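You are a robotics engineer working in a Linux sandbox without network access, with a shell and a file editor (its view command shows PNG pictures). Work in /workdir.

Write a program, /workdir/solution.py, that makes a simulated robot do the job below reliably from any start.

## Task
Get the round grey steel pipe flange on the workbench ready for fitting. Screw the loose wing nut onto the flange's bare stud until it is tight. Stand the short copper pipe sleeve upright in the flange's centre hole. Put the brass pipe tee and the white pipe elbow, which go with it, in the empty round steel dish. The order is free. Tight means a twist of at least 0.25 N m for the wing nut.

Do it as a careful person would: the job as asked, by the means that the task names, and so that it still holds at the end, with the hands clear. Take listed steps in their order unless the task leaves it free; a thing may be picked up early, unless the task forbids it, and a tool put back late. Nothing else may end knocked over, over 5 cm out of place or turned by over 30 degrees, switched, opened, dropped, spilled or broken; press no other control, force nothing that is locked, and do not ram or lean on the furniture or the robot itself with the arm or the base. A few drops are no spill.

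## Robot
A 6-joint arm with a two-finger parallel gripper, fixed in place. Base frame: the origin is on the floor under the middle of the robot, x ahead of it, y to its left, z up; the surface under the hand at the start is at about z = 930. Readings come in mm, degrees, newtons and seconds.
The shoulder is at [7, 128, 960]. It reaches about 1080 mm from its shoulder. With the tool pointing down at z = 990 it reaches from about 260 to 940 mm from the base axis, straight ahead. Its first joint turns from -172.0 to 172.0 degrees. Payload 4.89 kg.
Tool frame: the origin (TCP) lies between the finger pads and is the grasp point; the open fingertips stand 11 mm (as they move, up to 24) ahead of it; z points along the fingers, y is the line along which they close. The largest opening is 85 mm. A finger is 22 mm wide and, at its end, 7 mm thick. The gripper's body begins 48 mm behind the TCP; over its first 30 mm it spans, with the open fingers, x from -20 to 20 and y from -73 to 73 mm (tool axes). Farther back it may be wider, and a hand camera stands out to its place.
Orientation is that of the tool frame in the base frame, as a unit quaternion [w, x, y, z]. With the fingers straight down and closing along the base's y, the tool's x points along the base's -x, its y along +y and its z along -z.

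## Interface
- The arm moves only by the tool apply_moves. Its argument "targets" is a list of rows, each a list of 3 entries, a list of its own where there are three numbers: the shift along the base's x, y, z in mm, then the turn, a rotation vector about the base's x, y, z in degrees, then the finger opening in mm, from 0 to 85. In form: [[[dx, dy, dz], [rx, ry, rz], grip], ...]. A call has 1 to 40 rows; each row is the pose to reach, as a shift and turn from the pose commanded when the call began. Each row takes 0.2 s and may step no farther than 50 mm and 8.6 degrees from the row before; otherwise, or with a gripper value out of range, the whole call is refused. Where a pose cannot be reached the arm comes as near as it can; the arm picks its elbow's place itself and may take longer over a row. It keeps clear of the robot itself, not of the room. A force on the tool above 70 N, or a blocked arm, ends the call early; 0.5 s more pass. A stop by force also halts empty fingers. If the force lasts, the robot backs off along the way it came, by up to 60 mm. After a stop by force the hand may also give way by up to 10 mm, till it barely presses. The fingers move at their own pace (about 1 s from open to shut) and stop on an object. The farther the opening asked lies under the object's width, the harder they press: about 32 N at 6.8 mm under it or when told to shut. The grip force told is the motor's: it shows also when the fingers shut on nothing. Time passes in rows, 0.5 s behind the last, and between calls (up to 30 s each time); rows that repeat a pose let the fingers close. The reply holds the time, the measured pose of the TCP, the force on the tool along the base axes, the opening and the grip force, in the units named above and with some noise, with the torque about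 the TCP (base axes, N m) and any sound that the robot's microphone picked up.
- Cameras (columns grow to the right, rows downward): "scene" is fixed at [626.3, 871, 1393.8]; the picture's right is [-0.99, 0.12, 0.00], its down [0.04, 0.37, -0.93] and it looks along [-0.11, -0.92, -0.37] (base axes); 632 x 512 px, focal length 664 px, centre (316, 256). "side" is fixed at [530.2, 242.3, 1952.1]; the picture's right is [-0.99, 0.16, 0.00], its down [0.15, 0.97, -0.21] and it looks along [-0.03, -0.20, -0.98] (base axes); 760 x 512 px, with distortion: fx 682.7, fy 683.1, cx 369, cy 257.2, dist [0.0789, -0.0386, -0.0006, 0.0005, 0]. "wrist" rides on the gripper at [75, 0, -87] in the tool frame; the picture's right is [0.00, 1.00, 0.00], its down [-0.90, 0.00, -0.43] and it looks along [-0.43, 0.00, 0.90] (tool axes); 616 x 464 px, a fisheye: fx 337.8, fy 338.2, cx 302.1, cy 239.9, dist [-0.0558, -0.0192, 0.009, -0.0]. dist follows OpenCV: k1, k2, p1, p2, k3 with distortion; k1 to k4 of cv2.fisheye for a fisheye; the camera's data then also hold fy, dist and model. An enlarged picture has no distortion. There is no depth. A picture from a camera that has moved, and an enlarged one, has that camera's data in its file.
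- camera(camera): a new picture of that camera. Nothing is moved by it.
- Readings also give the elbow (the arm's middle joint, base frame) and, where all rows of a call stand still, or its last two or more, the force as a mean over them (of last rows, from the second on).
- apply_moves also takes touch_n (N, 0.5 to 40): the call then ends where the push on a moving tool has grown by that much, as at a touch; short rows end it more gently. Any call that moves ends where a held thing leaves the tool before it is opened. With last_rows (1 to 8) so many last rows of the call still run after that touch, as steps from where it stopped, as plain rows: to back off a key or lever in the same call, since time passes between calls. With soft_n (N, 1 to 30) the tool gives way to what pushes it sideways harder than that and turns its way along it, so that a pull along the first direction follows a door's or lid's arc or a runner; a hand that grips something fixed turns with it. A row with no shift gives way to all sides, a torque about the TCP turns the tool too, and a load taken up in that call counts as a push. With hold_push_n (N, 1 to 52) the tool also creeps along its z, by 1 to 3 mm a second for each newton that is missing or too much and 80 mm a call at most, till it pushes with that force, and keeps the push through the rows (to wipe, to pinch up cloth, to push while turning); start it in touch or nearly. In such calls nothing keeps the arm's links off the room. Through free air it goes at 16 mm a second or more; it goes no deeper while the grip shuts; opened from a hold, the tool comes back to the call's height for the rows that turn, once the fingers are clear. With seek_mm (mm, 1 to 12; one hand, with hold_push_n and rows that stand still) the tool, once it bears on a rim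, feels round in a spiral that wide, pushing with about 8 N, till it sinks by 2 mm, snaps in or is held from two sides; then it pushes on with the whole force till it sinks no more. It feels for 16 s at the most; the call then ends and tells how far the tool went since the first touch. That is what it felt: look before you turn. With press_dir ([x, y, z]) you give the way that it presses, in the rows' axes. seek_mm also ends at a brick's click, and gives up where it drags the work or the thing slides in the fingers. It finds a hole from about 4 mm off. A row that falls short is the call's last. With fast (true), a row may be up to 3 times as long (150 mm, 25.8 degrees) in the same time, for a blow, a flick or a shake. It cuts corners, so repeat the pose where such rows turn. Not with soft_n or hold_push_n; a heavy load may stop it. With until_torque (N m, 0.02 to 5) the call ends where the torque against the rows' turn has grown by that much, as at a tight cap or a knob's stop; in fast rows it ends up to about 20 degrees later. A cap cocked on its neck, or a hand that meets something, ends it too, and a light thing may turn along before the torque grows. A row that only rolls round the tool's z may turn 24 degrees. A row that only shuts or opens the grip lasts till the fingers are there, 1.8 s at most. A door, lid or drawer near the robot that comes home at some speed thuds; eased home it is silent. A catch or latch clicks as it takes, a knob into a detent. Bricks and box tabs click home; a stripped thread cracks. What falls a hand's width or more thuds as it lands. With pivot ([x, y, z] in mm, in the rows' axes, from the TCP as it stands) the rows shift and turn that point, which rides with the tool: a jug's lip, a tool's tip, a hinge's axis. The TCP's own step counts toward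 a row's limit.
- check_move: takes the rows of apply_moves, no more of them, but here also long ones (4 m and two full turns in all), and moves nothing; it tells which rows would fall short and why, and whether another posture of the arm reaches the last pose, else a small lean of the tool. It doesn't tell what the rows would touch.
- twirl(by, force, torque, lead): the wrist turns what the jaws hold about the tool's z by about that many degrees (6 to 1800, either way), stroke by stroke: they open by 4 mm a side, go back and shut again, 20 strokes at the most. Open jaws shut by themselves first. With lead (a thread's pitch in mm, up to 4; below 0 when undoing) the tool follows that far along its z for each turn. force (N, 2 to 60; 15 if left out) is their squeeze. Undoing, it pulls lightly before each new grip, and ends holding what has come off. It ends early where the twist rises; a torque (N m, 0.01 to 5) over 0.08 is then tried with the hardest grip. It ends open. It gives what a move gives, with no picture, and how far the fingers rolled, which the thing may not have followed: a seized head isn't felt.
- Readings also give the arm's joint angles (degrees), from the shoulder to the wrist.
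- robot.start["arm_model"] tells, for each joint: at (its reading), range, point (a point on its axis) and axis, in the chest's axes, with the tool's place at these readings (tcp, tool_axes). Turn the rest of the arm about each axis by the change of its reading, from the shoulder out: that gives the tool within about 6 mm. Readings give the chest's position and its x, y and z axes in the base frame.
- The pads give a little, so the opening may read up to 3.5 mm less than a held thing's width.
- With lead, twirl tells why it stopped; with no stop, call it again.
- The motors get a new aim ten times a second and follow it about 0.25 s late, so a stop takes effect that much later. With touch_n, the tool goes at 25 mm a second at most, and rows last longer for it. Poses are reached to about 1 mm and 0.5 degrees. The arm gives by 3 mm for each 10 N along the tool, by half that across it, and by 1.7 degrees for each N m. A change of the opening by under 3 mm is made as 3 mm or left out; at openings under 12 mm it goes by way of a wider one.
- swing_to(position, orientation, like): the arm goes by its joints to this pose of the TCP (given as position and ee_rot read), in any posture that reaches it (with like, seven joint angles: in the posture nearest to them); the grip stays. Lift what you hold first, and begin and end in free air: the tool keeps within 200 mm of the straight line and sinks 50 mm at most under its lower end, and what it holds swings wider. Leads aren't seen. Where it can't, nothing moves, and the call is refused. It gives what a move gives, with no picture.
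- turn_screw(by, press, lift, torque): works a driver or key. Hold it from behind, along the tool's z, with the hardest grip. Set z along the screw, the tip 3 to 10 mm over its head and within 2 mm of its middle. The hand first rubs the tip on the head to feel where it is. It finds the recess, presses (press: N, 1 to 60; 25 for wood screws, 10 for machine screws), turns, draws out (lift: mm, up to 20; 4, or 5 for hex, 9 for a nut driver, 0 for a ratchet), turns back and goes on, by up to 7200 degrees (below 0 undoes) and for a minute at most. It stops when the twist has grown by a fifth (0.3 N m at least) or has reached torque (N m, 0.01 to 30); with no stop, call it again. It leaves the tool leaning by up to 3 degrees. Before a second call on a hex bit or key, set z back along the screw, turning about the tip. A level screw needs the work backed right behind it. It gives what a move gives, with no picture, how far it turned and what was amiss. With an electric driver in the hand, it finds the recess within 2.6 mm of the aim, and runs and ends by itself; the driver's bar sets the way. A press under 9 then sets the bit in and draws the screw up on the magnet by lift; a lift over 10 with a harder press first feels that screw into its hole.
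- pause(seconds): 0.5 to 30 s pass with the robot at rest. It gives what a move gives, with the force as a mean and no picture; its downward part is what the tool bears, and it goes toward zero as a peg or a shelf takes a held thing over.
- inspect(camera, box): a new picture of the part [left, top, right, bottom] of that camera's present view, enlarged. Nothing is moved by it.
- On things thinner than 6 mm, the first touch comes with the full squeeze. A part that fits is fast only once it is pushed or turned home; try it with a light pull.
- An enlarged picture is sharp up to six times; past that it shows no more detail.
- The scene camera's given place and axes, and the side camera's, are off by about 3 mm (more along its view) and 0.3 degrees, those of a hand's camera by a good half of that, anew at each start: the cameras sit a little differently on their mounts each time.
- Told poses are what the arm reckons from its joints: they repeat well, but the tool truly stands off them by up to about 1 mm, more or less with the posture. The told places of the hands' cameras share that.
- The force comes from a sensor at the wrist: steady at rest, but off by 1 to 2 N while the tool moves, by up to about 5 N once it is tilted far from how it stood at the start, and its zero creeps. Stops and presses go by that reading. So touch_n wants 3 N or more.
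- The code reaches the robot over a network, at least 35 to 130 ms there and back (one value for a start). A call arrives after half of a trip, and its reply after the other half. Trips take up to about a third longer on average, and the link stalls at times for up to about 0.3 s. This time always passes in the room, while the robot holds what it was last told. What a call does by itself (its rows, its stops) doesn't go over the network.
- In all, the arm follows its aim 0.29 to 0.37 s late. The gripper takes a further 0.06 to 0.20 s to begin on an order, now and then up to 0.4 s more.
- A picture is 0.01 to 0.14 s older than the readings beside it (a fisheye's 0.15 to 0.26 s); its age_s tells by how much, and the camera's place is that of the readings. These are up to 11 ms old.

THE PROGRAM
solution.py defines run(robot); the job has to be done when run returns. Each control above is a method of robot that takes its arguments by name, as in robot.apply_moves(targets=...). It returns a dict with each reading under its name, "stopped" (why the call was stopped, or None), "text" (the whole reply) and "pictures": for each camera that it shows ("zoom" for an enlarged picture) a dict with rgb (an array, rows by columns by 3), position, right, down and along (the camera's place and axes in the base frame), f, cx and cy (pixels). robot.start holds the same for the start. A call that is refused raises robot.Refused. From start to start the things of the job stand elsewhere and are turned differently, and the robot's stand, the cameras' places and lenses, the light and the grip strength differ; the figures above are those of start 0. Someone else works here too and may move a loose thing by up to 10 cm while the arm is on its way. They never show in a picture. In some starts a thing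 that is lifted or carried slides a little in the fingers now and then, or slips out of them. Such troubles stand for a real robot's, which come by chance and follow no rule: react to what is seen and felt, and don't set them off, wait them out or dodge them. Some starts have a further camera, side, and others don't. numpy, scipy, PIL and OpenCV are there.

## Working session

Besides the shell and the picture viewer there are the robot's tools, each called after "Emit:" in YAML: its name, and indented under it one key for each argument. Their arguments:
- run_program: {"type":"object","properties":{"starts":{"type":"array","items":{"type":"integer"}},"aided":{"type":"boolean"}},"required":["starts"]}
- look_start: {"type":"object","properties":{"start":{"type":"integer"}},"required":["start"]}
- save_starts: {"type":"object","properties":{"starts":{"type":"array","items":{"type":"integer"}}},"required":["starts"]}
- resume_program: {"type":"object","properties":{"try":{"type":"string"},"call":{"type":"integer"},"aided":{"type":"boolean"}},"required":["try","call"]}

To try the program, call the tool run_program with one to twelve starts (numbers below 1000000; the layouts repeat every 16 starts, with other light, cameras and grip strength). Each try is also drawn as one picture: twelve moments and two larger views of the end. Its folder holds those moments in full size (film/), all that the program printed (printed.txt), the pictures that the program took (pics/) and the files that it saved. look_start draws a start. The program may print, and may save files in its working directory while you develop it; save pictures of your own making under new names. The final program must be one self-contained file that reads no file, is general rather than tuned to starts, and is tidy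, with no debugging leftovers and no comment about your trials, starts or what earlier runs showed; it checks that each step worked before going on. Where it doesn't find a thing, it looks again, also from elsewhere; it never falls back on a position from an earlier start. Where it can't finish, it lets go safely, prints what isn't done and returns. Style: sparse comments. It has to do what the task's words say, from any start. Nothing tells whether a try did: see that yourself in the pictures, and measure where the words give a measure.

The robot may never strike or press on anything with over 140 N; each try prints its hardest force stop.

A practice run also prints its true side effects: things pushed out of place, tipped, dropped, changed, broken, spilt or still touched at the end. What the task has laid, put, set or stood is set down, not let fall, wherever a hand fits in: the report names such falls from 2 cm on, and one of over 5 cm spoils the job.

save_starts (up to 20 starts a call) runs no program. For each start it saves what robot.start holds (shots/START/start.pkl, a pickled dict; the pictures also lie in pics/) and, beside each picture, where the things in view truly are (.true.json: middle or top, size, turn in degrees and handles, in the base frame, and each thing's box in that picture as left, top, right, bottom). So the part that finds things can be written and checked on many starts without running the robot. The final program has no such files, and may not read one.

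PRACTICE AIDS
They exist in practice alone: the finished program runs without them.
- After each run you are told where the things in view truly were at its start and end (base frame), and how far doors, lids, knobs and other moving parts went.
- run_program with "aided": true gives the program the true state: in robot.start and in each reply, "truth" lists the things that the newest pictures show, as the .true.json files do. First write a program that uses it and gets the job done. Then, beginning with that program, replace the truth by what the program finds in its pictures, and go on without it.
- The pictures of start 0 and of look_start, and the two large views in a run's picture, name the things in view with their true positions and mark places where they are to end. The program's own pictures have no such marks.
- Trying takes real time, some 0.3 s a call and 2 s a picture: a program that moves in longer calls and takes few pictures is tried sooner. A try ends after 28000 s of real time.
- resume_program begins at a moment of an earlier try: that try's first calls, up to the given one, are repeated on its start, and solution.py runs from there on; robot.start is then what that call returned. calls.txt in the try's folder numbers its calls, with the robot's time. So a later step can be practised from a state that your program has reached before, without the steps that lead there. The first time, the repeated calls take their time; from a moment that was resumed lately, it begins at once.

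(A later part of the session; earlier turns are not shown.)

```bash
cd /workdir; cat > t_list.py <<'E'
import json,pickle,glob
for s in range(16):
    d=pickle.load(open(f'shots/{s}/start.pkl','rb'))
    print('==',s,d['position'],d['ee_rot'],list(d['pictures']), d['pictures']['scene']['position'])
    seen={}
    for c in ['scene','wrist','side']:
        try: t=json.load(open(f'shots/{s}/pics/000_{c}.true.json'))
        except Exception as e: continue
        t=t if isinstance(t,list) else t.get('things',t)
        for o in t:
            key=(o['name'],tuple(o.get('middle',o.get('top',[]))))
            seen.setdefault(key,[o,[]])[1].append(c)
    for k,(o,cs) in seen.items():
        print('  ',{a:b for a,b in o.items() if a!='box'},cs)
E
python3 t_list.py | head -150
```

```text
== 0 [402.1, 286.0, 1223.2] [0.0, 0.001, 1.0, 0.0] ['scene', 'wrist', 'side'] [ 626.3  871.  1393.8]
   {'name': 'steel flange', 'centre': [643.0, 205.0, 950.0], 'size': [120.0, 114.0, 40.0], 'yaw': -91.0, 'tilt': 0, 'foot_top_z': [930.0, 970.0]} ['scene', 'wrist', 'side']
   {'name': 'copper coupling', 'centre': [511.0, 234.0, 940.0], 'size': [16.0, 15.0, 21.0], 'yaw': 148.0, 'tilt': 0, 'foot_top_z': [930.0, 951.0]} ['scene', 'wrist', 'side']
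   {'name': 'plastic elbow', 'centre': [440.0, -59.0, 940.0], 'size': [50.0, 48.0, 24.0], 'yaw': -107.0, 'tilt': 0, 'foot_top_z': [928.0, 952.0]} ['scene', 'wrist', 'side']
   {'name': 'parts dish', 'centre': [820.0, -78.0, 946.0], 'size': [104.0, 101.0, 31.0], 'yaw': 161.0, 'tilt': 0, 'foot_top_z': [930.0, 961.0]} ['scene', 'wrist', 'side']
   {'name': 'brass tee', 'centre': [531.0, 159.0, 938.0], 'size': [38.0, 27.0, 16.0], 'yaw': 163.0, 'tilt': 0, 'foot_top_z': [930.0, 946.0]} ['scene', 'wrist', 'side']
   {'name': 'wing nut', 'centre': [490.0, 200.0, 940.0], 'size': [40.0, 16.0, 20.0], 'yaw': 180.0, 'tilt': 0, 'foot_top_z': [930.0, 950.0]} ['scene', 'scene', 'wrist', 'wrist', 'side', 'side']
   {'name': 'cross-head screwdriver', 'centre': [630.0, 410.0, 942.0], 'size': [200.0, 28.0, 24.0], 'yaw': -85.0, 'tilt': 0, 'foot_top_z': [930.0, 954.0]} ['scene', 'wrist', 'side']
   {'name': 'bulb tester switch', 'centre': [738.0, 230.0, 958.0], 'handles': [[734.0, 230.0, 956.0]], 'moves': 'turns', 'axis': [0.0, 1.0, 0.0], 'pivot': [752.0, 230.0, 964.0], 'now': -0.0, 'shut_open': [0.0, 50.0]} ['scene', 'wrist', 'side']
== 1 [474.0, 12.1, 1275.0] [0.001, 0.001, 1.0, 0.003] ['scene', 'wrist', 'side'] [ 404.9 1055.1 1328.7]
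   {'name': 'steel flange', 'centre': [691.0, 163.0, 950.0], 'size': [120.0, 114.0, 40.0], 'yaw': -162.0, 'tilt': 0, 'foot_top_z': [930.0, 970.0]} ['scene', 'wrist', 'side']
   {'name': 'copper coupling', 'centre': [433.0, 180.0, 940.0], 'size': [16.0, 15.0, 21.0], 'yaw': 22.0, 'tilt': 0, 'foot_top_z': [930.0, 951.0]} ['scene', 'wrist', 'side']
   {'name': 'plastic elbow', 'centre': [388.0, 79.0, 940.0], 'size': [50.0, 48.0, 24.0], 'yaw': -144.0, 'tilt': 0, 'foot_top_z': [928.0, 952.0]} ['scene', 'wrist', 'side']
   {'name': 'parts dish', 'centre': [860.0, 20.0, 946.0], 'size': [104.0, 101.0, 31.0], 'yaw': 180.0, 'tilt': 0, 'foot_top_z': [930.0, 961.0]} ['scene', 'wrist', 'side']
   {'name': 'brass tee', 'centre': [404.0, 412.0, 938.0], 'size': [38.0, 27.0, 16.0], 'yaw': -160.0, 'tilt': 0, 'foot_top_z': [930.0, 946.0]} ['scene', 'wrist', 'side']
   {'name': 'drafting lamp post', 'centre': [387.0, -220.0, 1198.0], 'moves': 'turns', 'axis': [0.0, 0.0, 1.0], 'pivot': [375.0, -220.0, 930.0], 'now': 0.0, 'shut_open': [-60.0, 60.0]} ['scene', 'wrist', 'side']
   {'name': 'drafting lamp switch', 'centre': [375.0, -172.0, 960.0], 'handles': [[375.0, -167.0, 958.0]], 'moves': 'turns', 'axis': [1.0, 0.0, 0.0], 'pivot': [375.0, -185.0, 966.0], 'now': -0.0, 'shut_open': [0.0, 50.0]} ['scene', 'wrist', 'side']
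   {'name': 'wing nut', 'centre': [657.0, 151.0, 955.0], 'size': [40.0, 16.0, 20.0], 'yaw': -162.0, 'tilt': 0, 'foot_top_z': [945.0, 965.0]} ['scene', 'scene', 'wrist', 'wrist', 'side', 'side']
   {'name': 'water pump pliers', 'centre': [699.0, -51.0, 938.0], 'size': [243.0, 58.0, 17.0], 'yaw': -120.0, 'tilt': 1, 'foot_top_z': [928.0, 947.0], 'handles': [[728.0, -2.0, 937.0]]} ['scene', 'wrist', 'side']
== 2 [508.3, -92.8, 1204.7] [0.0, 0.0, 1.0, 0.0] ['scene', 'wrist', 'side'] [ 240.8  912.6 1320.2]
   {'name': 'steel flange', 'centre': [770.0, 130.0, 950.0], 'size': [120.0, 114.0, 40.0], 'yaw': -90.0, 'tilt': 0, 'foot_top_z': [930.0, 970.0]} ['scene', 'wrist', 'side']
   {'name': 'copper coupling', 'centre': [499.0, -49.0, 940.0], 'size': [16.0, 15.0, 21.0], 'yaw': 149.0, 'tilt': 0, 'foot_top_z': [930.0, 951.0]} ['scene', 'wrist', 'side']
   {'name': 'plastic elbow', 'centre': [615.0, 63.0, 940.0], 'size': [50.0, 48.0, 24.0], 'yaw': 154.0, 'tilt': 0, 'foot_top_z': [928.0, 952.0]} ['scene', 'wrist', 'side']
   {'name': 'parts dish', 'centre': [910.0, -30.0, 946.0], 'size': [104.0, 101.0, 31.0], 'yaw': -180.0, 'tilt': 0, 'foot_top_z': [930.0, 961.0]} ['scene', 'wrist', 'side']
   {'name': 'brass tee', 'centre': [458.0, 344.0, 938.0], 'size': [38.0, 27.0, 16.0], 'yaw': 46.0, 'tilt': 0, 'foot_top_z': [930.0, 946.0]} ['scene', 'wrist', 'side']
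   {'name': 'drafting lamp post', 'centre': [437.0, -270.0, 1198.0], 'moves': 'turns', 'axis': [0.0, 0.0, 1.0], 'pivot': [425.0, -270.0, 930.0], 'now': 0.0, 'shut_open': [-60.0, 60.0]} ['scene', 'wrist', 'side']
   {'name': 'drafting lamp switch', 'centre': [425.0, -221.0, 960.0], 'handles': [[425.0, -217.0, 958.0]], 'moves': 'turns', 'axis': [1.0, 0.0, 0.0], 'pivot': [425.0, -235.0, 966.0], 'now': -0.0, 'shut_open': [0.0, 50.0]} ['scene', 'wrist', 'side']
   {'name': 'water pump pliers', 'centre': [749.0, -101.0, 938.0], 'size': [243.0, 58.0, 17.0], 'yaw': -120.0, 'tilt': 1, 'foot_top_z': [928.0, 947.0], 'handles': [[778.0, -52.0, 937.0]]} ['scene', 'wrist', 'side']
   {'name': 'wing nut', 'centre': [590.0, 200.0, 940.0], 'size': [40.0, 16.0, 20.0], 'yaw': -180.0, 'tilt': 0, 'foot_top_z': [930.0, 950.0]} ['scene', 'scene', 'wrist', 'wrist', 'side', 'side']
== 3 [183.6, 463.0, 1189.1] [0.0, 0.0, 1.0, 0.0] ['scene', 'wrist', 'side'] [ 733.2 1025.4 1417.7]
   {'name': 'steel flange', 'centre': [637.0, 249.0, 950.0], 'size': [120.0, 114.0, 40.0], 'yaw': -120.0, 'tilt': 0, 'foot_top_z': [930.0, 970.0]} ['scene', 'wrist', 'side']
   {'name': 'copper coupling', 'centre': [527.0, 345.0, 940.0], 'size': [16.0, 15.0, 21.0], 'yaw': -98.0, 'tilt': 0, 'foot_top_z': [930.0, 951.0]} ['scene', 'wrist', 'side']
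   {'name': 'plastic elbow', 'centre': [421.0, 103.0, 940.0], 'size': [50.0, 48.0, 24.0], 'yaw': 105.0, 'tilt': 0, 'foot_top_z': [928.0, 952.0]} ['scene', 'wrist', 'side']
   {'name': 'parts dish', 'centre': [810.0, 20.0, 946.0], 'size': [104.0, 101.0, 31.0], 'yaw': -180.0, 'tilt': 0, 'foot_top_z': [930.0, 961.0]} ['scene', 'wrist', 'side']
   {'name': 'brass tee', 'centre': [435.0, 496.0, 938.0], 'size': [38.0, 27.0, 16.0], 'yaw': 70.0, 'tilt': 0, 'foot_top_z': [930.0, 946.0]} ['scene', 'wrist', 'side']
   {'name': 'wing nut', 'centre': [490.0, 250.0, 940.0], 'size': [40.0, 16.0, 20.0], 'yaw': -180.0, 'tilt': 0, 'foot_top_z': [930.0, 950.0]} ['scene', 'wrist', 'side']
== 4 [471.1, 90.3, 1248.0] [-0.001, -0.001, 1.0, 0.0] ['scene', 'wrist', 'side'] [  18.2  927.7 1271.1]
   {'name': 'steel flange', 'centre': [712.0, 253.0, 950.0], 'size': [120.0, 114.0, 40.0], 'yaw': -138.0, 'tilt': 0, 'foot_top_z': [930.0, 970.0]} ['scene', 'wrist', 'side']
   {'name': 'copper coupling', 'centre': [502.0, 295.0, 940.0], 'size': [16.0, 15.0, 21.0], 'yaw': -162.0, 'tilt': 0, 'foot_top_z': [930.0, 951.0]} ['scene', 'wrist', 'side']
   {'name': 'plastic elbow', 'centre': [426.0, -76.0, 940.0], 'size': [50.0, 48.0, 24.0], 'yaw': 59.0, 'tilt': 0, 'foot_top_z': [928.0, 952.0]} ['scene', 'wrist', 'side']
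   {'name': 'parts dish', 'centre': [910.0, 20.0, 946.0], 'size': [104.0, 101.0, 31.0], 'yaw': -180.0, 'tilt': 0, 'foot_top_z': [930.0, 961.0]} ['scene', 'wrist', 'side']
   {'name': 'brass tee', 'centre': [502.0, 464.0, 938.0], 'size': [38.0, 27.0, 16.0], 'yaw': -121.0, 'tilt': 0, 'foot_top_z': [930.0, 946.0]} ['scene', 'wrist', 'side']
   {'name': 'drafting lamp post', 'centre': [437.0, -220.0, 1198.0], 'moves': 'turns', 'axis': [0.0, 0.0, 1.0], 'pivot': [425.0, -220.0, 930.0], 'now': 0.0, 'shut_open': [-60.0, 60.0]} ['scene', 'wrist', 'side']
   {'name': 'wing nut', 'centre': [590.0, 250.0, 940.0], 'size': [40.0, 16.0, 20.0], 'yaw': -180.0, 'tilt': 0, 'foot_top_z': [930.0, 950.0]} ['scene', 'scene', 'wrist', 'wrist', 'side', 'side']
   {'name': 'drafting lamp switch', 'centre': [425.0, -171.0, 960.0], 'handles': [[425.0, -167.0, 958.0]], 'moves': 'turns', 'axis': [1.0, 0.0, 0.0], 'pivot': [425.0, -185.0, 966.0], 'now': -0.0, 'shut_open': [0.0, 50.0]} ['scene', 'wrist', 'side']
   {'name': 'water pump pliers', 'centre': [749.0, -51.0, 938.0], 'size': [243.0, 58.0, 17.0], 'yaw': -120.0, 'tilt': 1, 'foot_top_z': [928.0, 947.0], 'handles': [[778.0, -2.0, 937.0]]} ['scene', 'wrist', 'side']
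== 5 [338.4, 189.8, 1201.6] [0.0, 0.0, 1.0, 0.0] ['scene', 'wrist', 'side'] [-123.8  863.2 1369.6]
   {'name': 'steel flange', 'centre': [704.0, 234.0, 950.0], 'size': [120.0, 114.0, 40.0], 'yaw': -64.0, 'tilt': 0, 'foot_top_z': [930.0, 970.0]} ['scene', 'wrist', 'side']
   {'name': 'copper coupling', 'centre': [372.0, 217.0, 940.0], 'size': [16.0, 15.0, 21.0], 'yaw': 72.0, 'tilt': 0, 'foot_top_z': [930.0, 951.0]} ['scene', 'wrist', 'side']
   {'name': 'plastic elbow', 'centre': [377.0, 123.0, 940.0], 'size': [50.0, 48.0, 24.0], 'yaw': -94.0, 'tilt': 0, 'foot_top_z': [928.0, 952.0]} ['scene', 'wrist', 'side']
   {'name': 'parts dish', 'centre': [860.0, 20.0, 946.0], 'size': [104.0, 101.0, 31.0], 'yaw': 180.0, 'tilt': 0, 'foot_top_z': [930.0, 961.0]} ['scene', 'wrist', 'side']
   {'name': 'brass tee', 'centre': [535.0, 555.0, 938.0], 'size': [38.0, 27.0, 16.0], 'yaw': -161.0, 'tilt': 0, 'foot_top_z': [930.0, 946.0]} ['scene', 'wrist', 'side']
   {'name': 'wing nut', 'centre': [540.0, 250.0, 940.0], 'size': [40.0, 16.0, 20.0], 'yaw': 180.0, 'tilt': 0, 'foot_top_z': [930.0, 950.0]} ['scene', 'wrist', 'side']
   {'name': 'drafting lamp post', 'centre': [387.0, -220.0, 1198.0], 'moves': 'turns', 'axis': [0.0, 0.0, 1.0], 'pivot': [375.0, -220.0, 930.0], 'now': 0.0, 'shut_open': [-60.0, 60.0]} ['scene', 'wrist', 'side']
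   {'name': 'drafting lamp switch', 'centre': [375.0, -172.0, 960.0], 'handles': [[375.0, -167.0, 958.0]], 'moves': 'turns', 'axis': [1.0, 0.0, 0.0], 'pivot': [375.0, -185.0, 966.0], 'now': -0.0, 'shut_open': [0.0, 50.0]} ['scene', 'wrist', 'side']
== 6 [456.4, 88.5, 1210.7] [0.001, 0.0, 1.0, -0.001] ['scene', 'wrist', 'side'] [ 157.   832.6 1314.3]
   {'name': 'steel flange', 'centre': [690.0, 159.0, 950.0], 'size': [120.0, 114.0, 40.0], 'yaw': 70.0, 'tilt': 0, 'foot_top_z': [930.0, 970.0]} ['scene', 'wrist', 'side']
   {'name': 'copper coupling', 'centre': [437.0, 99.0, 940.0], 'size': [16.0, 15.0, 21.0], 'yaw': -66.0, 'tilt': 0, 'foot_top_z': [930.0, 951.0]} ['scene', 'wrist', 'side']
   {'name': 'plastic elbow', 'centre': [423.0, -22.0, 940.0], 'size': [50.0, 48.0, 24.0], 'yaw': 127.0, 'tilt': 0, 'foot_top_z': [928.0, 952.0]} ['scene', 'wrist', 'side']
   {'name': 'parts dish', 'centre': [860.0, 20.0, 946.0], 'size': [104.0, 101.0, 31.0], 'yaw': -180.0, 'tilt': 0, 'foot_top_z': [930.0, 961.0]} ['scene', 'wrist', 'side']
   {'name': 'brass tee', 'centre': [494.0, 190.0, 938.0], 'size': [38.0, 27.0, 16.0], 'yaw': -141.0, 'tilt': 0, 'foot_top_z': [930.0, 946.0]} ['scene', 'wrist', 'side']
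   {'name': 'drafting lamp post', 'centre': [387.0, -220.0, 1198.0], 'moves': 'turns', 'axis': [0.0, 0.0, 1.0], 'pivot': [375.0, -220.0, 930.0], 'now': 0.0, 'shut_open': [-60.0, 60.0]} ['scene', 'wrist', 'side']
   {'name': 'wing nut', 'centre': [540.0, 250.0, 940.0], 'size': [40.0, 16.0, 20.0], 'yaw': -180.0, 'tilt': 0, 'foot_top_z': [930.0, 950.0]} ['scene', 'scene', 'wrist', 'wrist', 'side', 'side']
   {'name': 'drafting lamp switch', 'centre': [375.0, -171.0, 960.0], 'handles': [[375.0, -167.0, 958.0]], 'moves': 'turns', 'axis': [1.0, 0.0, 0.0], 'pivot': [375.0, -185.0, 966.0], 'now': -0.0, 'shut_open': [0.0, 50.0]} ['scene', 'wrist', 'side']
   {'name': 'water pump pliers', 'centre': [699.0, -51.0, 938.0], 'size': [243.0, 58.0, 17.0], 'yaw': -120.0, 'tilt': 1, 'foot_top_z': [928.0, 947.0], 'handles': [[728.0, -2.0, 937.0]]} ['scene', 'wrist', 'side']
== 7 [373.4, 241.9, 1220.4] [0.001, 0.0, 1.0, 0.0] ['scene', 'wrist', 'side'] [ 267.3  884.1 1451.2]
   {'name': 'steel flange', 'centre': [691.0, 213.0, 950.0], 'size': [120.0, 114.0, 40.0], 'yaw': -44.0, 'tilt': 0, 'foot_top_z': [930.0, 970.0]} ['scene', 'wrist', 'side']
   {'name': 'copper coupling', 'centre': [518.0, 32.0, 940.0], 'size': [16.0, 15.0, 21.0], 'yaw': 102.0, 'tilt': 0, 'foot_top_z': [930.0, 951.0]} ['scene', 'wrist', 'side']
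   {'name': 'plastic elbow', 'centre': [377.0, -59.0, 940.0], 'size': [50.0, 48.0, 24.0], 'yaw': 6.0, 'tilt': 0, 'foot_top_z': [928.0, 952.0]} ['scene', 'wrist', 'side']
   {'name': 'parts dish', 'centre': [864.0, 39.0, 946.0], 'size': [104.0, 101.0, 31.0], 'yaw': 93.0, 'tilt': 0, 'foot_top_z': [930.0, 961.0]} ['scene', 'wrist', 'side']
   {'name': 'brass tee', 'centre': [485.0, 263.0, 938.0], 'size': [38.0, 27.0, 16.0], 'yaw': -68.0, 'tilt': 0, 'foot_top_z': [930.0, 946.0]} ['scene', 'wrist', 'side']
   {'name': 'wing nut', 'centre': [540.0, 250.0, 940.0], 'size': [40.0, 16.0, 20.0], 'yaw': 180.0, 'tilt': 0, 'foot_top_z': [930.0, 950.0]} ['scene', 'scene', 'wrist', 'wrist', 'side', 'side']
== 8 [442.7, 170.2, 1262.9] [0.0, 0.001, 1.0, 0.0] ['scene', 'wrist', 'side'] [ 753.4  973.1 1358.5]
   {'name': 'steel flange', 'centre': [478.0, 205.0, 950.0], 'size': [120.0, 114.0, 40.0], 'yaw': 79.0, 'tilt': 0, 'foot_top_z': [930.0, 970.0]} ['scene', 'wrist', 'side']
   {'name': 'copper coupling', 'centre': [719.0, 329.0, 940.0], 'size': [16.0, 15.0, 21.0], 'yaw': -89.0, 'tilt': 0, 'foot_top_z': [930.0, 951.0]} ['scene', 'wrist', 'side']
   {'name': 'plastic elbow', 'centre': [619.0, 256.0, 940.0], 'size': [50.0, 48.0, 24.0], 'yaw': -87.0, 'tilt': 0, 'foot_top_z': [928.0, 952.0]} ['scene', 'wrist', 'side']
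   {'name': 'parts dish', 'centre': [860.0, 70.0, 946.0], 'size': [104.0, 101.0, 31.0], 'yaw': 180.0, 'tilt': 0, 'foot_top_z': [930.0, 961.0]} ['scene', 'wrist', 'side']
   {'name': 'brass tee', 'centre': [613.0, 359.0, 938.0], 'size': [38.0, 27.0, 16.0], 'yaw': -103.0, 'tilt': 0, 'foot_top_z': [930.0, 946.0]} ['scene', 'wrist', 'side']
   {'name': 'wing nut', 'centre': [485.0, 240.0, 955.0], 'size': [40.0, 16.0, 20.0], 'yaw': 79.0, 'tilt': 0, 'foot_top_z': [945.0, 965.0]} ['scene', 'scene', 'wrist', 'wrist', 'side', 'side']
   {'name': 'drafting lamp post', 'centre': [387.0, -170.0, 1198.0], 'moves': 'turns', 'axis': [0.0, 0.0, 1.0], 'pivot': [375.0, -170.0, 930.0], 'now': 0.0, 'shut_open': [-60.0, 60.0]} ['scene', 'wrist', 'side']
   {'name': 'drafting lamp switch', 'centre': [375.0, -122.0, 960.0], 'handles': [[375.0, -117.0, 958.0]], 'moves': 'turns', 'axis': [1.0, 0.0, 0.0], 'pivot': [375.0, -135.0, 966.0], 'now': -0.0, 'shut_open': [0.0, 50.0]} ['scene', 'wrist', 'side']
   {'name': 'water pump pliers', 'centre': [699.0, -1.0, 938.0], 'size': [243.0, 58.0, 17.0], 'yaw': -120.0, 'tilt': 1, 'foot_top_z': [928.0, 947.0], 'handles': [[728.0, 48.0, 937.0]]} ['scene', 'wrist', 'side']
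== 9 [349.1, -170.1, 1244.1] [0.0, 0.001, 1.0, 0.001] ['scene', 'wrist', 'side'] [-111.1  738.1 1400.3]
   {'name': 'steel flange', 'centre': [702.0, 208.0, 950.0], 'size': [120.0, 114.0, 40.0], 'yaw': -70.0, 'tilt': 0, 'foot_top_z': [930.0, 970.0]} ['scene', 'wrist', 'side']
   {'name': 'copper coupling', 'centre': [693.0, 310.0, 940.0], 'size': [16.0, 15.0, 21.0], 'yaw': -27.0, 'tilt': 0, 'foot_top_z': [930.0, 951.0]} ['scene', 'wrist', 'side']
   {'name': 'plastic elbow', 'centre': [547.0, -128.0, 940.0], 'size': [50.0, 48.0, 24.0], 'yaw': 109.0, 'tilt': 0, 'foot_top_z': [928.0, 952.0]} ['scene', 'wrist', 'side']
   {'name': 'parts dish', 'centre': [855.0, 85.0, 946.0], 'size': [104.0, 101.0, 31.0], 'yaw': -92.0, 'tilt': 0, 'foot_top_z': [930.0, 961.0]} ['scene', 'wrist', 'side']
   {'name': 'brass tee', 'centre': [563.0, 556.0, 938.0], 'size': [38.0, 27.0, 16.0], 'yaw': -64.0, 'tilt': 0, 'foot_top_z': [930.0, 946.0]} ['scene', 'wrist', 'side']
   {'name': 'drafting lamp post', 'centre': [387.0, -220.0, 1198.0], 'moves': 'turns', 'axis': [0.0, 0.0, 1.0], 'pivot': [375.0, -220.0, 930.0], 'now': 0.0, 'shut_open': [-60.0, 60.0]} ['scene', 'wrist', 'side']
   {'name': 'drafting lamp switch', 'centre': [375.0, -172.0, 960.0], 'handles': [[375.0, -167.0, 958.0]], 'moves': 'turns', 'axis': [1.0, 0.0, 0.0], 'pivot': [375.0, -185.0, 966.0], 'now': -0.0, 'shut_open': [0.0, 50.0]} ['scene', 'wrist', 'side']
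   {'name': 'joint compound pail bail', 'centre': [575.0, -493.0, 1177.0], 'handles': [[575.0, -427.0, 1131.0]], 'moves': 'turns', 'axis': [1.0, 0.0, 0.0], 'pivot': [575.0, -600.0, 1250.0], 'now': -0.0, 'shut_open': [0.0, 248.0]} ['scene', 'wrist', 'side']
== 10 [356.6, -153.7, 1252.7] [0.0, 0.0, 1.0, -0.001] ['scene', 'wrist', 'side'] [  21.2  711.  1380. ]
   {'name': 'steel flange', 'centre': [695.0, 217.0, 950.0], 'size': [120.0, 114.0, 40.0], 'yaw': 136.0, 'tilt': 0, 'foot_top_z': [930.0, 970.0]} ['scene', 'wrist', 'side']
   {'name': 'copper coupling', 'centre': [420.0, -35.0, 940.0], 'size': [16.0, 15.0, 21.0], 'yaw': -38.0, 'tilt': 0, 'foot_top_z': [930.0, 951.0]} ['scene', 'wrist', 'side']
   {'name': 'plastic elbow', 'centre': [457.0, 229.0, 940.0], 'size': [50.0, 48.0, 24.0], 'yaw': 88.0, 'tilt': 0, 'foot_top_z': [928.0, 952.0]} ['scene', 'wrist', 'side']
   {'name': 'parts dish', 'centre': [855.0, 44.0, 946.0], 'size': [104.0, 101.0, 31.0], 'yaw': -1.0, 'tilt': 0, 'foot_top_z': [930.0, 961.0]} ['scene', 'wrist', 'side']
   {'name': 'brass tee', 'centre': [396.0, 227.0, 938.0], 'size': [38.0, 27.0, 16.0], 'yaw': 82.0, 'tilt': 0, 'foot_top_z': [930.0, 946.0]} ['scene', 'wrist', 'side']
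   {'name': 'drafting lamp post', 'centre': [387.0, -220.0, 1198.0], 'moves': 'turns', 'axis': [0.0, 0.0, 1.0], 'pivot': [375.0, -220.0, 930.0], 'now': 0.0, 'shut_open': [-60.0, 60.0]} ['scene', 'wrist', 'side']
   {'name': 'drafting lamp switch', 'centre': [375.0, -171.0, 960.0], 'handles': [[375.0, -167.0, 958.0]], 'moves': 'turns', 'axis': [1.0, 0.0, 0.0], 'pivot': [375.0, -185.0, 966.0], 'now': -0.0, 'shut_open': [0.0, 50.0]} ['scene', 'wrist', 'side']
   {'name': 'joint compound pail bail', 'centre': [575.0, -493.0, 1177.0], 'handles': [[575.0, -427.0, 1131.0]], 'moves': 'turns', 'axis': [1.0, 0.0, 0.0], 'pivot': [575.0, -600.0, 1250.0], 'now': -0.0, 'shut_open': [0.0, 248.0]} ['scene', 'wrist', 'side']
== 11 [366.1, -128.0, 1288.0] [0.0, 0.001, 1.0, 0.0] ['scene', 'wrist', 'side'] [ 800.3 1162.5 1385.2]
   {'name': 'steel flange', 'centre': [753.0, 318.0, 950.0], 'size': [120.0, 114.0, 40.0], 'yaw': 156.0, 'tilt': 0, 'foot_top_z': [930.0, 970.0]} ['scene', 'wrist', 'side']
   {'name': 'copper coupling', 'centre': [530.0, 368.0, 940.0], 'size': [16.0, 15.0, 21.0], 'yaw': 19.0, 'tilt': 0, 'foot_top_z': [930.0, 951.0]} ['scene', 'wrist', 'side']
   {'name': 'plastic elbow', 'centre': [524.0, 138.0, 940.0], 'size': [50.0, 48.0, 24.0], 'yaw': -175.0, 'tilt': 0, 'foot_top_z': [928.0, 952.0]} ['scene', 'wrist', 'side']
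   {'name': 'parts dish', 'centre': [917.0, 17.0, 946.0], 'size': [104.0, 101.0, 31.0], 'yaw': -160.0, 'tilt': 0, 'foot_top_z': [930.0, 961.0]} ['scene', 'wrist', 'side']
   {'name': 'brass tee', 'centre': [618.0, 636.0, 938.0], 'size': [38.0, 27.0, 16.0], 'yaw': -175.0, 'tilt': 0, 'foot_top_z': [930.0, 946.0]} ['scene', 'wrist', 'side']
   {'name': 'drafting lamp post', 'centre': [437.0, -170.0, 1198.0], 'moves': 'turns', 'axis': [0.0, 0.0, 1.0], 'pivot': [425.0, -170.0, 930.0], 'now': 0.0, 'shut_open': [-60.0, 60.0]} ['scene', 'wrist', 'side']
   {'name': 'drafting lamp switch', 'centre': [425.0, -122.0, 960.0], 'handles': [[425.0, -117.0, 958.0]], 'moves': 'turns', 'axis': [1.0, 0.0, 0.0], 'pivot': [425.0, -135.0, 966.0], 'now': -0.0, 'shut_open': [0.0, 50.0]} ['scene', 'wrist', 'side']
   {'name': 'joint compound pail bail', 'centre': [625.0, -443.0, 1177.0], 'handles': [[625.0, -377.0, 1131.0]], 'moves': 'turns', 'axis': [1.0, 0.0, 0.0], 'pivot': [625.0, -550.0, 1250.0], 'now': -0.0, 'shut_open': [0.0, 248.0]} ['scene', 'wrist', 'side']
== 12 [447.7, 106.9, 1251.7] [0.0, 0.0, 1.0, 0.0] ['scene', 'wrist', 'side'] [ -61.9  799.2 1481.4]
   {'name': 'steel flange', 'centre': [641.0, 166.0, 950.0], 'size': [120.0, 114.0, 40.0], 'yaw': -77.0, 'tilt': 0, 'foot_top_z': [930.0, 970.0]} ['scene', 'wrist', 'side']
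   {'name': 'copper coupling', 'centre': [576.0, 15.0, 940.0], 'size': [16.0, 15.0, 21.0], 'yaw': -66.0, 'tilt': 0, 'foot_top_z': [930.0, 951.0]} ['scene', 'wrist', 'side']
   {'name': 'plastic elbow', 'centre': [482.0, -18.0, 940.0], 'size': [50.0, 48.0, 24.0], 'yaw': -13.0, 'tilt': 0, 'foot_top_z': [928.0, 952.0]} ['scene', 'wrist', 'side']
   {'name': 'parts dish', 'centre': [853.0, 108.0, 946.0], 'size': [104.0, 101.0, 31.0], 'yaw': 179.0, 'tilt': 0, 'foot_top_z': [930.0, 961.0]} ['scene', 'wrist', 'side']
   {'name': 'brass tee', 'centre': [588.0, 544.0, 938.0], 'size': [38.0, 27.0, 16.0], 'yaw': 99.0, 'tilt': 0, 'foot_top_z': [930.0, 946.0]} ['scene', 'wrist', 'side']
   {'name': 'drafting lamp post', 'centre': [387.0, -220.0, 1198.0], 'moves': 'turns', 'axis': [0.0, 0.0, 1.0], 'pivot': [375.0, -220.0, 930.0], 'now': 0.0, 'shut_open': [-60.0, 60.0]} ['scene', 'wrist', 'side']
   {'name': 'wing nut', 'centre': [540.0, 250.0, 940.0], 'size': [40.0, 16.0, 20.0], 'yaw': -180.0, 'tilt': 0, 'foot_top_z': [930.0, 950.0]} ['scene', 'scene', 'wrist', 'wrist', 'side', 'side']
   {'name': 'drafting lamp switch', 'centre': [375.0, -171.0, 960.0], 'handles': [[375.0, -167.0, 958.0]], 'moves': 'turns', 'axis': [1.0, 0.0, 0.0], 'pivot': [375.0, -185.0, 966.0], 'now': -0.0, 'shut_open': [0.0, 50.0]} ['scene', 'wrist', 'side']
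   {'name': 'water pump pliers', 'centre': [699.0, -51.0, 938.0], 'size': [243.0, 58.0, 17.0], 'yaw': -120.0, 'tilt': 1, 'foot_top_z': [928.0, 947.0], 'handles': [[728.0, -2.0, 937.0]]} ['scene', 'wrist', 'side']
== 13 [468.9, 72.8, 1256.2] [0.0, 0.0, 1.0, 0.0] ['scene', 'wrist', 'side'] [ 714.   853.4 1397.4]
   {'name': 'steel flange', 'centre': [661.0, 152.0, 950.0], 'size': [120.0, 114.0, 40.0], 'yaw': -75.0, 'tilt': 0, 'foot_top_z': [930.0, 970.0]} ['scene', 'wrist', 'side']
   {'name': 'copper coupling', 'centre': [503.0, 37.0, 940.0], 'size': [16.0, 15.0, 21.0], 'yaw': -83.0, 'tilt': 0, 'foot_top_z': [930.0, 951.0]} ['scene', 'wrist', 'side']
   {'name': 'plastic elbow', 'centre': [561.0, -23.0, 940.0], 'size': [50.0, 48.0, 24.0], 'yaw': -55.0, 'tilt': 0, 'foot_top_z': [928.0, 952.0]} ['scene', 'wrist', 'side']
   {'name': 'parts dish', 'centre': [860.0, -30.0, 946.0], 'size': [104.0, 101.0, 31.0], 'yaw': 180.0, 'tilt': 0, 'foot_top_z': [930.0, 961.0]} ['scene', 'wrist', 'side']
   {'name': 'brass tee', 'centre': [442.0, 107.0, 938.0], 'size': [38.0, 27.0, 16.0], 'yaw': 100.0, 'tilt': 0, 'foot_top_z': [930.0, 946.0]} ['scene', 'wrist', 'side']
   {'name': 'wing nut', 'centre': [540.0, 200.0, 940.0], 'size': [40.0, 16.0, 20.0], 'yaw': 180.0, 'tilt': 0, 'foot_top_z': [930.0, 950.0]} ['scene', 'scene', 'wrist', 'wrist', 'side', 'side']
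   {'name': 'drafting lamp post', 'centre': [387.0, -270.0, 1198.0], 'moves': 'turns', 'axis': [0.0, 0.0, 1.0], 'pivot': [375.0, -270.0, 930.0], 'now': 0.0, 'shut_open': [-60.0, 60.0]} ['scene', 'wrist', 'side']
   {'name': 'water pump pliers', 'centre': [699.0, -101.0, 938.0], 'size': [243.0, 58.0, 17.0], 'yaw': -120.0, 'tilt': 1, 'foot_top_z': [928.0, 947.0], 'handles': [[728.0, -52.0, 937.0]]} ['scene', 'wrist', 'side']
   {'name': 'drafting lamp switch', 'centre': [375.0, -222.0, 960.0], 'handles': [[375.0, -217.0, 958.0]], 'moves': 'turns', 'axis': [1.0, 0.0, 0.0], 'pivot': [375.0, -235.0, 966.0], 'now': -0.0, 'shut_open': [0.0, 50.0]} ['scene', 'wrist', 'side']
== 14 [472.9, -30.8, 1230.1] [0.0, 0.0, 1.0, 0.0] ['scene', 'wrist', 'side'] [  45.8  883.9 1290.5]
   {'name': 'steel flange', 'centre': [641.0, 186.0, 950.0], 'size': [120.0, 114.0, 40.0], 'yaw': 102.0, 'tilt': 0, 'foot_top_z': [930.0, 970.0]} ['scene', 'wrist', 'side']
   {'name': 'copper coupling', 'centre': [734.0, 269.0, 940.0], 'size': [16.0, 15.0, 21.0], 'yaw': -42.0, 'tilt': 0, 'foot_top_z': [930.0, 951.0]} ['scene', 'wrist', 'side']
   {'name': 'plastic elbow', 'centre': [457.0, 60.0, 940.0], 'size': [50.0, 48.0, 24.0], 'yaw': -9.0, 'tilt': 0, 'foot_top_z': [928.0, 952.0]} ['scene', 'wrist', 'side']
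   {'name': 'parts dish', 'centre': [860.0, 20.0, 946.0], 'size': [104.0, 101.0, 31.0], 'yaw': -180.0, 'tilt': 0, 'foot_top_z': [930.0, 961.0]} ['scene', 'wrist', 'side']
   {'name': 'brass tee', 'centre': [381.0, 346.0, 938.0], 'size': [38.0, 27.0, 16.0], 'yaw': -146.0, 'tilt': 0, 'foot_top_z': [930.0, 946.0]} ['scene', 'wrist', 'side']
   {'name': 'drafting lamp post', 'centre': [387.0, -220.0, 1198.0], 'moves': 'turns', 'axis': [0.0, 0.0, 1.0], 'pivot': [375.0, -220.0, 930.0], 'now': 0.0, 'shut_open': [-60.0, 60.0]} ['scene', 'wrist', 'side']
   {'name': 'drafting lamp switch', 'centre': [375.0, -171.0, 960.0], 'handles': [[375.0, -167.0, 958.0]], 'moves': 'turns', 'axis': [1.0, 0.0, 0.0], 'pivot': [375.0, -185.0, 966.0], 'now': -0.0, 'shut_open': [0.0, 50.0]} ['scene', 'wrist', 'side']
   {'name': 'water pump pliers', 'centre': [699.0, -51.0, 938.0], 'size': [243.0, 58.0, 17.0], 'yaw': -120.0, 'tilt': 1, 'foot_top_z': [928.0, 947.0], 'handles': [[728.0, -2.0, 937.0]]} ['scene', 'wrist', 'side']
   {'name': 'wing nut', 'centre': [634.0, 221.0, 955.0], 'size': [40.0, 16.0, 20.0], 'yaw': 102.0, 'tilt': 0, 'foot_top_z': [945.0, 965.0]} ['scene', 'scene', 'wrist', 'wrist', 'side', 'side']
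== 15 [540.0, 201.2, 1191.6] [0.0, 0.0, 1.0, 0.0] ['scene', 'wrist', 'side'] [  33.4 -513.  1310.9]
   {'name': 'steel flange', 'centre': [607.0, 157.0, 950.0], 'size': [120.0, 114.0, 40.0], 'yaw': 169.0, 'tilt': 0, 'foot_top_z': [930.0, 970.0]} ['scene', 'wrist', 'side']
   {'name': 'copper coupling', 'centre': [399.0, -62.0, 940.0], 'size': [16.0, 15.0, 21.0], 'yaw': 32.0, 'tilt': 0, 'foot_top_z': [930.0, 951.0]} ['scene', 'wrist', 'side']
   {'name': 'plastic elbow', 'centre': [471.0, -65.0, 940.0], 'size': [50.0, 48.0, 24.0], 'yaw': 76.0, 'tilt': 0, 'foot_top_z': [928.0, 952.0]} ['scene', 'wrist', 'side']
   {'name': 'parts dish', 'centre': [810.0, -30.0, 946.0], 'size': [104.0, 101.0, 31.0], 'yaw': 180.0, 'tilt': 0, 'foot_top_z': [930.0, 961.0]} ['scene', 'wrist', 'side']
   {'name': 'brass tee', 'centre': [449.0, 535.0, 938.0], 'size': [38.0, 27.0, 16.0], 'yaw': 143.0, 'tilt': 0, 'foot_top_z': [930.0, 946.0]} ['scene', 'wrist', 'side']
   {'name': 'wing nut', 'centre': [572.0, 164.0, 955.0], 'size': [40.0, 16.0, 20.0], 'yaw': 169.0, 'tilt': 0, 'foot_top_z': [945.0, 965.0]} ['scene', 'scene', 'wrist', 'wrist', 'side', 'side']
   {'name': 'bulb tester switch', 'centre': [738.0, 230.0, 958.0], 'handles': [[734.0, 230.0, 956.0]], 'moves': 'turns', 'axis': [0.0, 1.0, 0.0], 'pivot': [752.0, 230.0, 964.0], 'now': -0.0, 'shut_open': [0.0, 50.0]} ['scene', 'wrist', 'side']
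   {'name': 'bulb tester', 'centre': [810.0, 230.0, 986.0], 'size': [150.0, 115.0, 112.0], 'yaw': -90.0, 'tilt': 0, 'foot_top_z': [930.0, 1042.0]} ['scene', 'wrist', 'side']
   {'name': 'cross-head screwdriver', 'centre': [630.0, 410.0, 942.0], 'size': [200.0, 28.0, 24.0], 'yaw': -85.0, 'tilt': 0, 'foot_top_z': [930.0, 954.0]} ['scene', 'wrist', 'side']
   {'name': 'water pump pliers', 'centre': [649.0, -101.0, 938.0], 'size': [243.0, 58.0, 17.0], 'yaw': -120.0, 'tilt': 1, 'foot_top_z': [928.0, 947.0], 'handles': [[678.0, -52.0, 937.0]]} ['scene', 'wrist', 'side']
```

```bash
cd /workdir; mkdir -p v; cat > t_mont.py <<'E'
import pickle,numpy as np,cv2,sys
def mont(ims,cols):
    h=max(i.shape[0] for i in ims); w=max(i.shape[1] for i in ims)
    rows=(len(ims)+cols-1)//cols
    M=np.zeros((rows*h,cols*w,3),np.uint8)
    for k,i in enumerate(ims):
        M[k//cols*h:k//cols*h+i.shape[0],k%cols*w:k%cols*w+i.shape[1]]=i
    return M
if __name__=='__main__':
  for cam in ['side','scene','wrist']:
    for half in range(2):
        ims=[]
        for s in range(half*8,half*8+8):
            d=pickle.load(open(f'shots/{s}/start.pkl','rb'))
            im=d['pictures'][cam]['rgb'][:,:,::-1].copy()
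            cv2.putText(im,str(s),(5,25),0,1,(0,255,255),2)
            ims.append(im)
            print(s,cam,{a:(np.round(b,2).tolist() if a not in('rgb','model') else getattr(b,'shape',b)) for a,b in d['pictures'][cam].items() if a in ('position','along','f','rgb','model','dist','cx','cy')})
        cv2.imwrite(f'v/m_{cam}{half}.jpg',mont(ims,3),[1,90])
E
python3 t_mont.py
```

```text
0 side {'position': [530.2, 242.3, 1952.1], 'along': [-0.03, -0.2, -0.98], 'f': 682.7, 'cx': 369.0, 'cy': 257.2, 'dist': [0.08, -0.04, -0.0, 0.0, 0.0], 'model': 'radial', 'rgb': (512, 760, 3)}
1 side {'position': [565.9, 381.4, 1988.6], 'along': [-0.11, -0.26, -0.96], 'f': 681.1, 'cx': 369.0, 'cy': 257.2, 'dist': [0.08, -0.04, -0.0, 0.0, 0.0], 'model': 'radial', 'rgb': (512, 760, 3)}
2 side {'position': [470.4, 412.6, 1939.1], 'along': [0.06, -0.28, -0.96], 'f': 682.7, 'cx': 369.0, 'cy': 257.2, 'dist': [0.08, -0.04, -0.0, 0.0, 0.0], 'model': 'radial', 'rgb': (512, 760, 3)}
3 side {'position': [314.5, 264.9, 1956.1], 'along': [0.22, -0.07, -0.97], 'f': 630.5, 'cx': 369.0, 'cy': 257.2, 'dist': [0.08, -0.04, -0.0, 0.0, 0.0], 'model': 'radial', 'rgb': (512, 760, 3)}
4 side {'position': [713.9, 526.2, 1995.4], 'along': [-0.16, -0.31, -0.94], 'f': 682.7, 'cx': 369.0, 'cy': 257.2, 'dist': [0.08, -0.04, -0.0, 0.0, 0.0], 'model': 'radial', 'rgb': (512, 760, 3)}
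5 side {'position': [511.5, 181.0, 2028.9], 'along': [0.06, 0.1, -0.99], 'f': 682.7, 'cx': 369.0, 'cy': 257.2, 'dist': [0.08, -0.04, -0.0, 0.0, 0.0], 'model': 'radial', 'rgb': (512, 760, 3)}
6 side {'position': [642.8, -25.4, 1962.3], 'along': [-0.06, 0.15, -0.99], 'f': 682.7, 'cx': 369.0, 'cy': 257.2, 'dist': [0.08, -0.04, -0.0, 0.0, 0.0], 'model': 'radial', 'rgb': (512, 760, 3)}
7 side {'position': [589.8, -131.5, 1986.6], 'along': [-0.14, 0.18, -0.97], 'f': 682.7, 'cx': 369.0, 'cy': 257.2, 'dist': [0.08, -0.04, -0.0, 0.0, 0.0], 'model': 'radial', 'rgb': (512, 760, 3)}
8 side {'position': [663.1, 382.3, 1922.6], 'along': [-0.12, -0.26, -0.96], 'f': 682.7, 'cx': 369.0, 'cy': 257.2, 'dist': [0.08, -0.04, -0.0, 0.0, 0.0], 'model': 'radial', 'rgb': (512, 760, 3)}
9 side {'position': [391.1, 374.6, 2020.3], 'along': [0.07, -0.2, -0.98], 'f': 497.1, 'cx': 369.0, 'cy': 257.2, 'dist': [0.08, -0.04, -0.0, 0.0, 0.0], 'model': 'radial', 'rgb': (512, 760, 3)}
10 side {'position': [483.6, 148.4, 1972.7], 'along': [0.0, -0.02, -1.0], 'f': 682.7, 'cx': 369.0, 'cy': 257.2, 'dist': [0.08, -0.04, -0.0, 0.0, 0.0], 'model': 'radial', 'rgb': (512, 760, 3)}
11 side {'position': [705.8, 583.6, 2014.3], 'along': [-0.1, -0.36, -0.93], 'f': 423.1, 'cx': 369.0, 'cy': 257.2, 'dist': [0.08, -0.04, -0.0, 0.0, 0.0], 'model': 'radial', 'rgb': (512, 760, 3)}
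12 side {'position': [534.3, -43.7, 1996.5], 'along': [-0.03, 0.3, -0.95], 'f': 546.4, 'cx': 369.0, 'cy': 257.2, 'dist': [0.08, -0.04, -0.0, 0.0, 0.0], 'model': 'radial', 'rgb': (512, 760, 3)}
13 side {'position': [805.2, 216.9, 1912.9], 'along': [-0.29, -0.18, -0.94], 'f': 566.2, 'cx': 369.0, 'cy': 257.2, 'dist': [0.08, -0.04, -0.0, 0.0, 0.0], 'model': 'radial', 'rgb': (512, 760, 3)}
14 side {'position': [412.9, 29.4, 1979.4], 'along': [0.04, 0.09, -1.0], 'f': 665.5, 'cx': 369.0, 'cy': 257.2, 'dist': [0.08, -0.04, -0.0, 0.0, 0.0], 'model': 'radial', 'rgb': (512, 760, 3)}
15 side {'position': [842.4, 334.9, 1966.9], 'along': [-0.33, -0.09, -0.94], 'f': 676.6, 'cx': 369.0, 'cy': 257.2, 'dist': [0.08, -0.04, -0.0, 0.0, 0.0], 'model': 'radial', 'rgb': (512, 760, 3)}
0 scene {'position': [626.3, 871.0, 1393.8], 'along': [-0.11, -0.92, -0.37], 'f': 664.1, 'cx': 316.0, 'cy': 256.0, 'rgb': (512, 632, 3)}
1 scene {'position': [404.9, 1055.1, 1328.7], 'along': [0.06, -0.96, -0.29], 'f': 620.4, 'cx': 316.0, 'cy': 256.0, 'rgb': (512, 632, 3)}
2 scene {'position': [240.8, 912.6, 1320.2], 'along': [0.29, -0.91, -0.29], 'f': 690.4, 'cx': 316.0, 'cy': 256.0, 'rgb': (512, 632, 3)}
3 scene {'position': [733.2, 1025.4, 1417.7], 'along': [-0.3, -0.86, -0.41], 'f': 562.3, 'cx': 316.0, 'cy': 256.0, 'rgb': (512, 632, 3)}
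4 scene {'position': [18.2, 927.7, 1271.1], 'along': [0.49, -0.84, -0.22], 'f': 646.5, 'cx': 316.0, 'cy': 256.0, 'rgb': (512, 632, 3)}
5 scene {'position': [-123.8, 863.2, 1369.6], 'along': [0.63, -0.71, -0.32], 'f': 579.0, 'cx': 316.0, 'cy': 256.0, 'rgb': (512, 632, 3)}
6 scene {'position': [157.0, 832.6, 1314.3], 'along': [0.37, -0.89, -0.25], 'f': 648.2, 'cx': 316.0, 'cy': 256.0, 'rgb': (512, 632, 3)}
7 scene {'position': [267.3, 884.1, 1451.2], 'along': [0.23, -0.88, -0.42], 'f': 625.9, 'cx': 316.0, 'cy': 256.0, 'rgb': (512, 632, 3)}
8 scene {'position': [753.4, 973.1, 1358.5], 'along': [-0.18, -0.93, -0.33], 'f': 702.1, 'cx': 316.0, 'cy': 256.0, 'rgb': (512, 632, 3)}
9 scene {'position': [-111.1, 738.1, 1400.3], 'along': [0.77, -0.53, -0.36], 'f': 703.4, 'cx': 316.0, 'cy': 256.0, 'rgb': (512, 632, 3)}
10 scene {'position': [21.2, 711.0, 1380.0], 'along': [0.56, -0.74, -0.36], 'f': 626.3, 'cx': 316.0, 'cy': 256.0, 'rgb': (512, 632, 3)}
11 scene {'position': [800.3, 1162.5, 1385.2], 'along': [-0.2, -0.91, -0.37], 'f': 643.0, 'cx': 316.0, 'cy': 256.0, 'rgb': (512, 632, 3)}
12 scene {'position': [-61.9, 799.2, 1481.4], 'along': [0.62, -0.65, -0.44], 'f': 573.2, 'cx': 316.0, 'cy': 256.0, 'rgb': (512, 632, 3)}
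13 scene {'position': [714.0, 853.4, 1397.4], 'along': [-0.18, -0.91, -0.36], 'f': 623.8, 'cx': 316.0, 'cy': 256.0, 'rgb': (512, 632, 3)}
14 scene {'position': [45.8, 883.9, 1290.5], 'along': [0.46, -0.85, -0.25], 'f': 703.4, 'cx': 316.0, 'cy': 256.0, 'rgb': (512, 632, 3)}
15 scene {'position': [33.4, -513.0, 1310.9], 'along': [0.53, 0.8, -0.29], 'f': 572.6, 'cx': 316.0, 'cy': 256.0, 'rgb': (512, 632, 3)}
0 wrist {'position': [327.1, 285.4, 1310.9], 'along': [0.43, -0.0, -0.9], 'f': 337.8, 'cx': 302.1, 'cy': 239.9, 'dist': [-0.06, -0.02, 0.01, -0.0], 'model': 'fisheye', 'rgb': (464, 616, 3)}
1 wrist {'position': [399.3, 11.4, 1362.1], 'along': [0.43, 0.0, -0.9], 'f': 337.8, 'cx': 302.1, 'cy': 239.9, 'dist': [-0.06, -0.02, 0.01, -0.0], 'model': 'fisheye', 'rgb': (464, 616, 3)}
2 wrist {'position': [433.7, -93.6, 1292.2], 'along': [0.43, 0.0, -0.9], 'f': 337.8, 'cx': 302.1, 'cy': 239.9, 'dist': [-0.06, -0.02, 0.01, -0.0], 'model': 'fisheye', 'rgb': (464, 616, 3)}
3 wrist {'position': [108.8, 462.3, 1276.6], 'along': [0.43, 0.0, -0.9], 'f': 337.8, 'cx': 302.1, 'cy': 239.9, 'dist': [-0.06, -0.02, 0.01, -0.0], 'model': 'fisheye', 'rgb': (464, 616, 3)}
4 wrist {'position': [396.6, 89.4, 1335.6], 'along': [0.43, 0.0, -0.9], 'f': 337.8, 'cx': 302.1, 'cy': 239.9, 'dist': [-0.06, -0.02, 0.01, -0.0], 'model': 'fisheye', 'rgb': (464, 616, 3)}
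5 wrist {'position': [263.6, 189.4, 1289.1], 'along': [0.43, -0.0, -0.9], 'f': 337.8, 'cx': 302.1, 'cy': 239.9, 'dist': [-0.06, -0.02, 0.01, -0.0], 'model': 'fisheye', 'rgb': (464, 616, 3)}
6 wrist {'position': [381.8, 87.9, 1297.9], 'along': [0.43, -0.0, -0.9], 'f': 337.8, 'cx': 302.1, 'cy': 239.9, 'dist': [-0.06, -0.02, 0.01, -0.0], 'model': 'fisheye', 'rgb': (464, 616, 3)}
7 wrist {'position': [298.5, 241.1, 1307.4], 'along': [0.43, 0.0, -0.9], 'f': 337.8, 'cx': 302.1, 'cy': 239.9, 'dist': [-0.06, -0.02, 0.01, -0.0], 'model': 'fisheye', 'rgb': (464, 616, 3)}
8 wrist {'position': [368.0, 169.4, 1350.4], 'along': [0.43, -0.0, -0.9], 'f': 337.8, 'cx': 302.1, 'cy': 239.9, 'dist': [-0.06, -0.02, 0.01, -0.0], 'model': 'fisheye', 'rgb': (464, 616, 3)}
9 wrist {'position': [274.4, -170.9, 1331.4], 'along': [0.43, 0.0, -0.9], 'f': 337.8, 'cx': 302.1, 'cy': 239.9, 'dist': [-0.06, -0.02, 0.01, -0.0], 'model': 'fisheye', 'rgb': (464, 616, 3)}
10 wrist {'position': [281.8, -154.4, 1339.9], 'along': [0.43, -0.0, -0.9], 'f': 337.8, 'cx': 302.1, 'cy': 239.9, 'dist': [-0.06, -0.02, 0.01, -0.0], 'model': 'fisheye', 'rgb': (464, 616, 3)}
11 wrist {'position': [291.6, -128.4, 1375.5], 'along': [0.43, -0.0, -0.9], 'f': 337.8, 'cx': 302.1, 'cy': 239.9, 'dist': [-0.06, -0.02, 0.01, -0.0], 'model': 'fisheye', 'rgb': (464, 616, 3)}
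12 wrist {'position': [373.0, 106.1, 1338.8], 'along': [0.43, -0.0, -0.9], 'f': 337.8, 'cx': 302.1, 'cy': 239.9, 'dist': [-0.06, -0.02, 0.01, -0.0], 'model': 'fisheye', 'rgb': (464, 616, 3)}
13 wrist {'position': [394.0, 71.9, 1343.4], 'along': [0.43, -0.0, -0.9], 'f': 337.8, 'cx': 302.1, 'cy': 239.9, 'dist': [-0.06, -0.02, 0.01, -0.0], 'model': 'fisheye', 'rgb': (464, 616, 3)}
14 wrist {'position': [398.2, -31.4, 1317.4], 'along': [0.43, -0.0, -0.9], 'f': 337.8, 'cx': 302.1, 'cy': 239.9, 'dist': [-0.06, -0.02, 0.01, -0.0], 'model': 'fisheye', 'rgb': (464, 616, 3)}
15 wrist {'position': [465.5, 200.8, 1278.9], 'along': [0.43, -0.0, -0.9], 'f': 337.8, 'cx': 302.1, 'cy': 239.9, 'dist': [-0.06, -0.02, 0.01, -0.0], 'model': 'fisheye', 'rgb': (464, 616, 3)}
```

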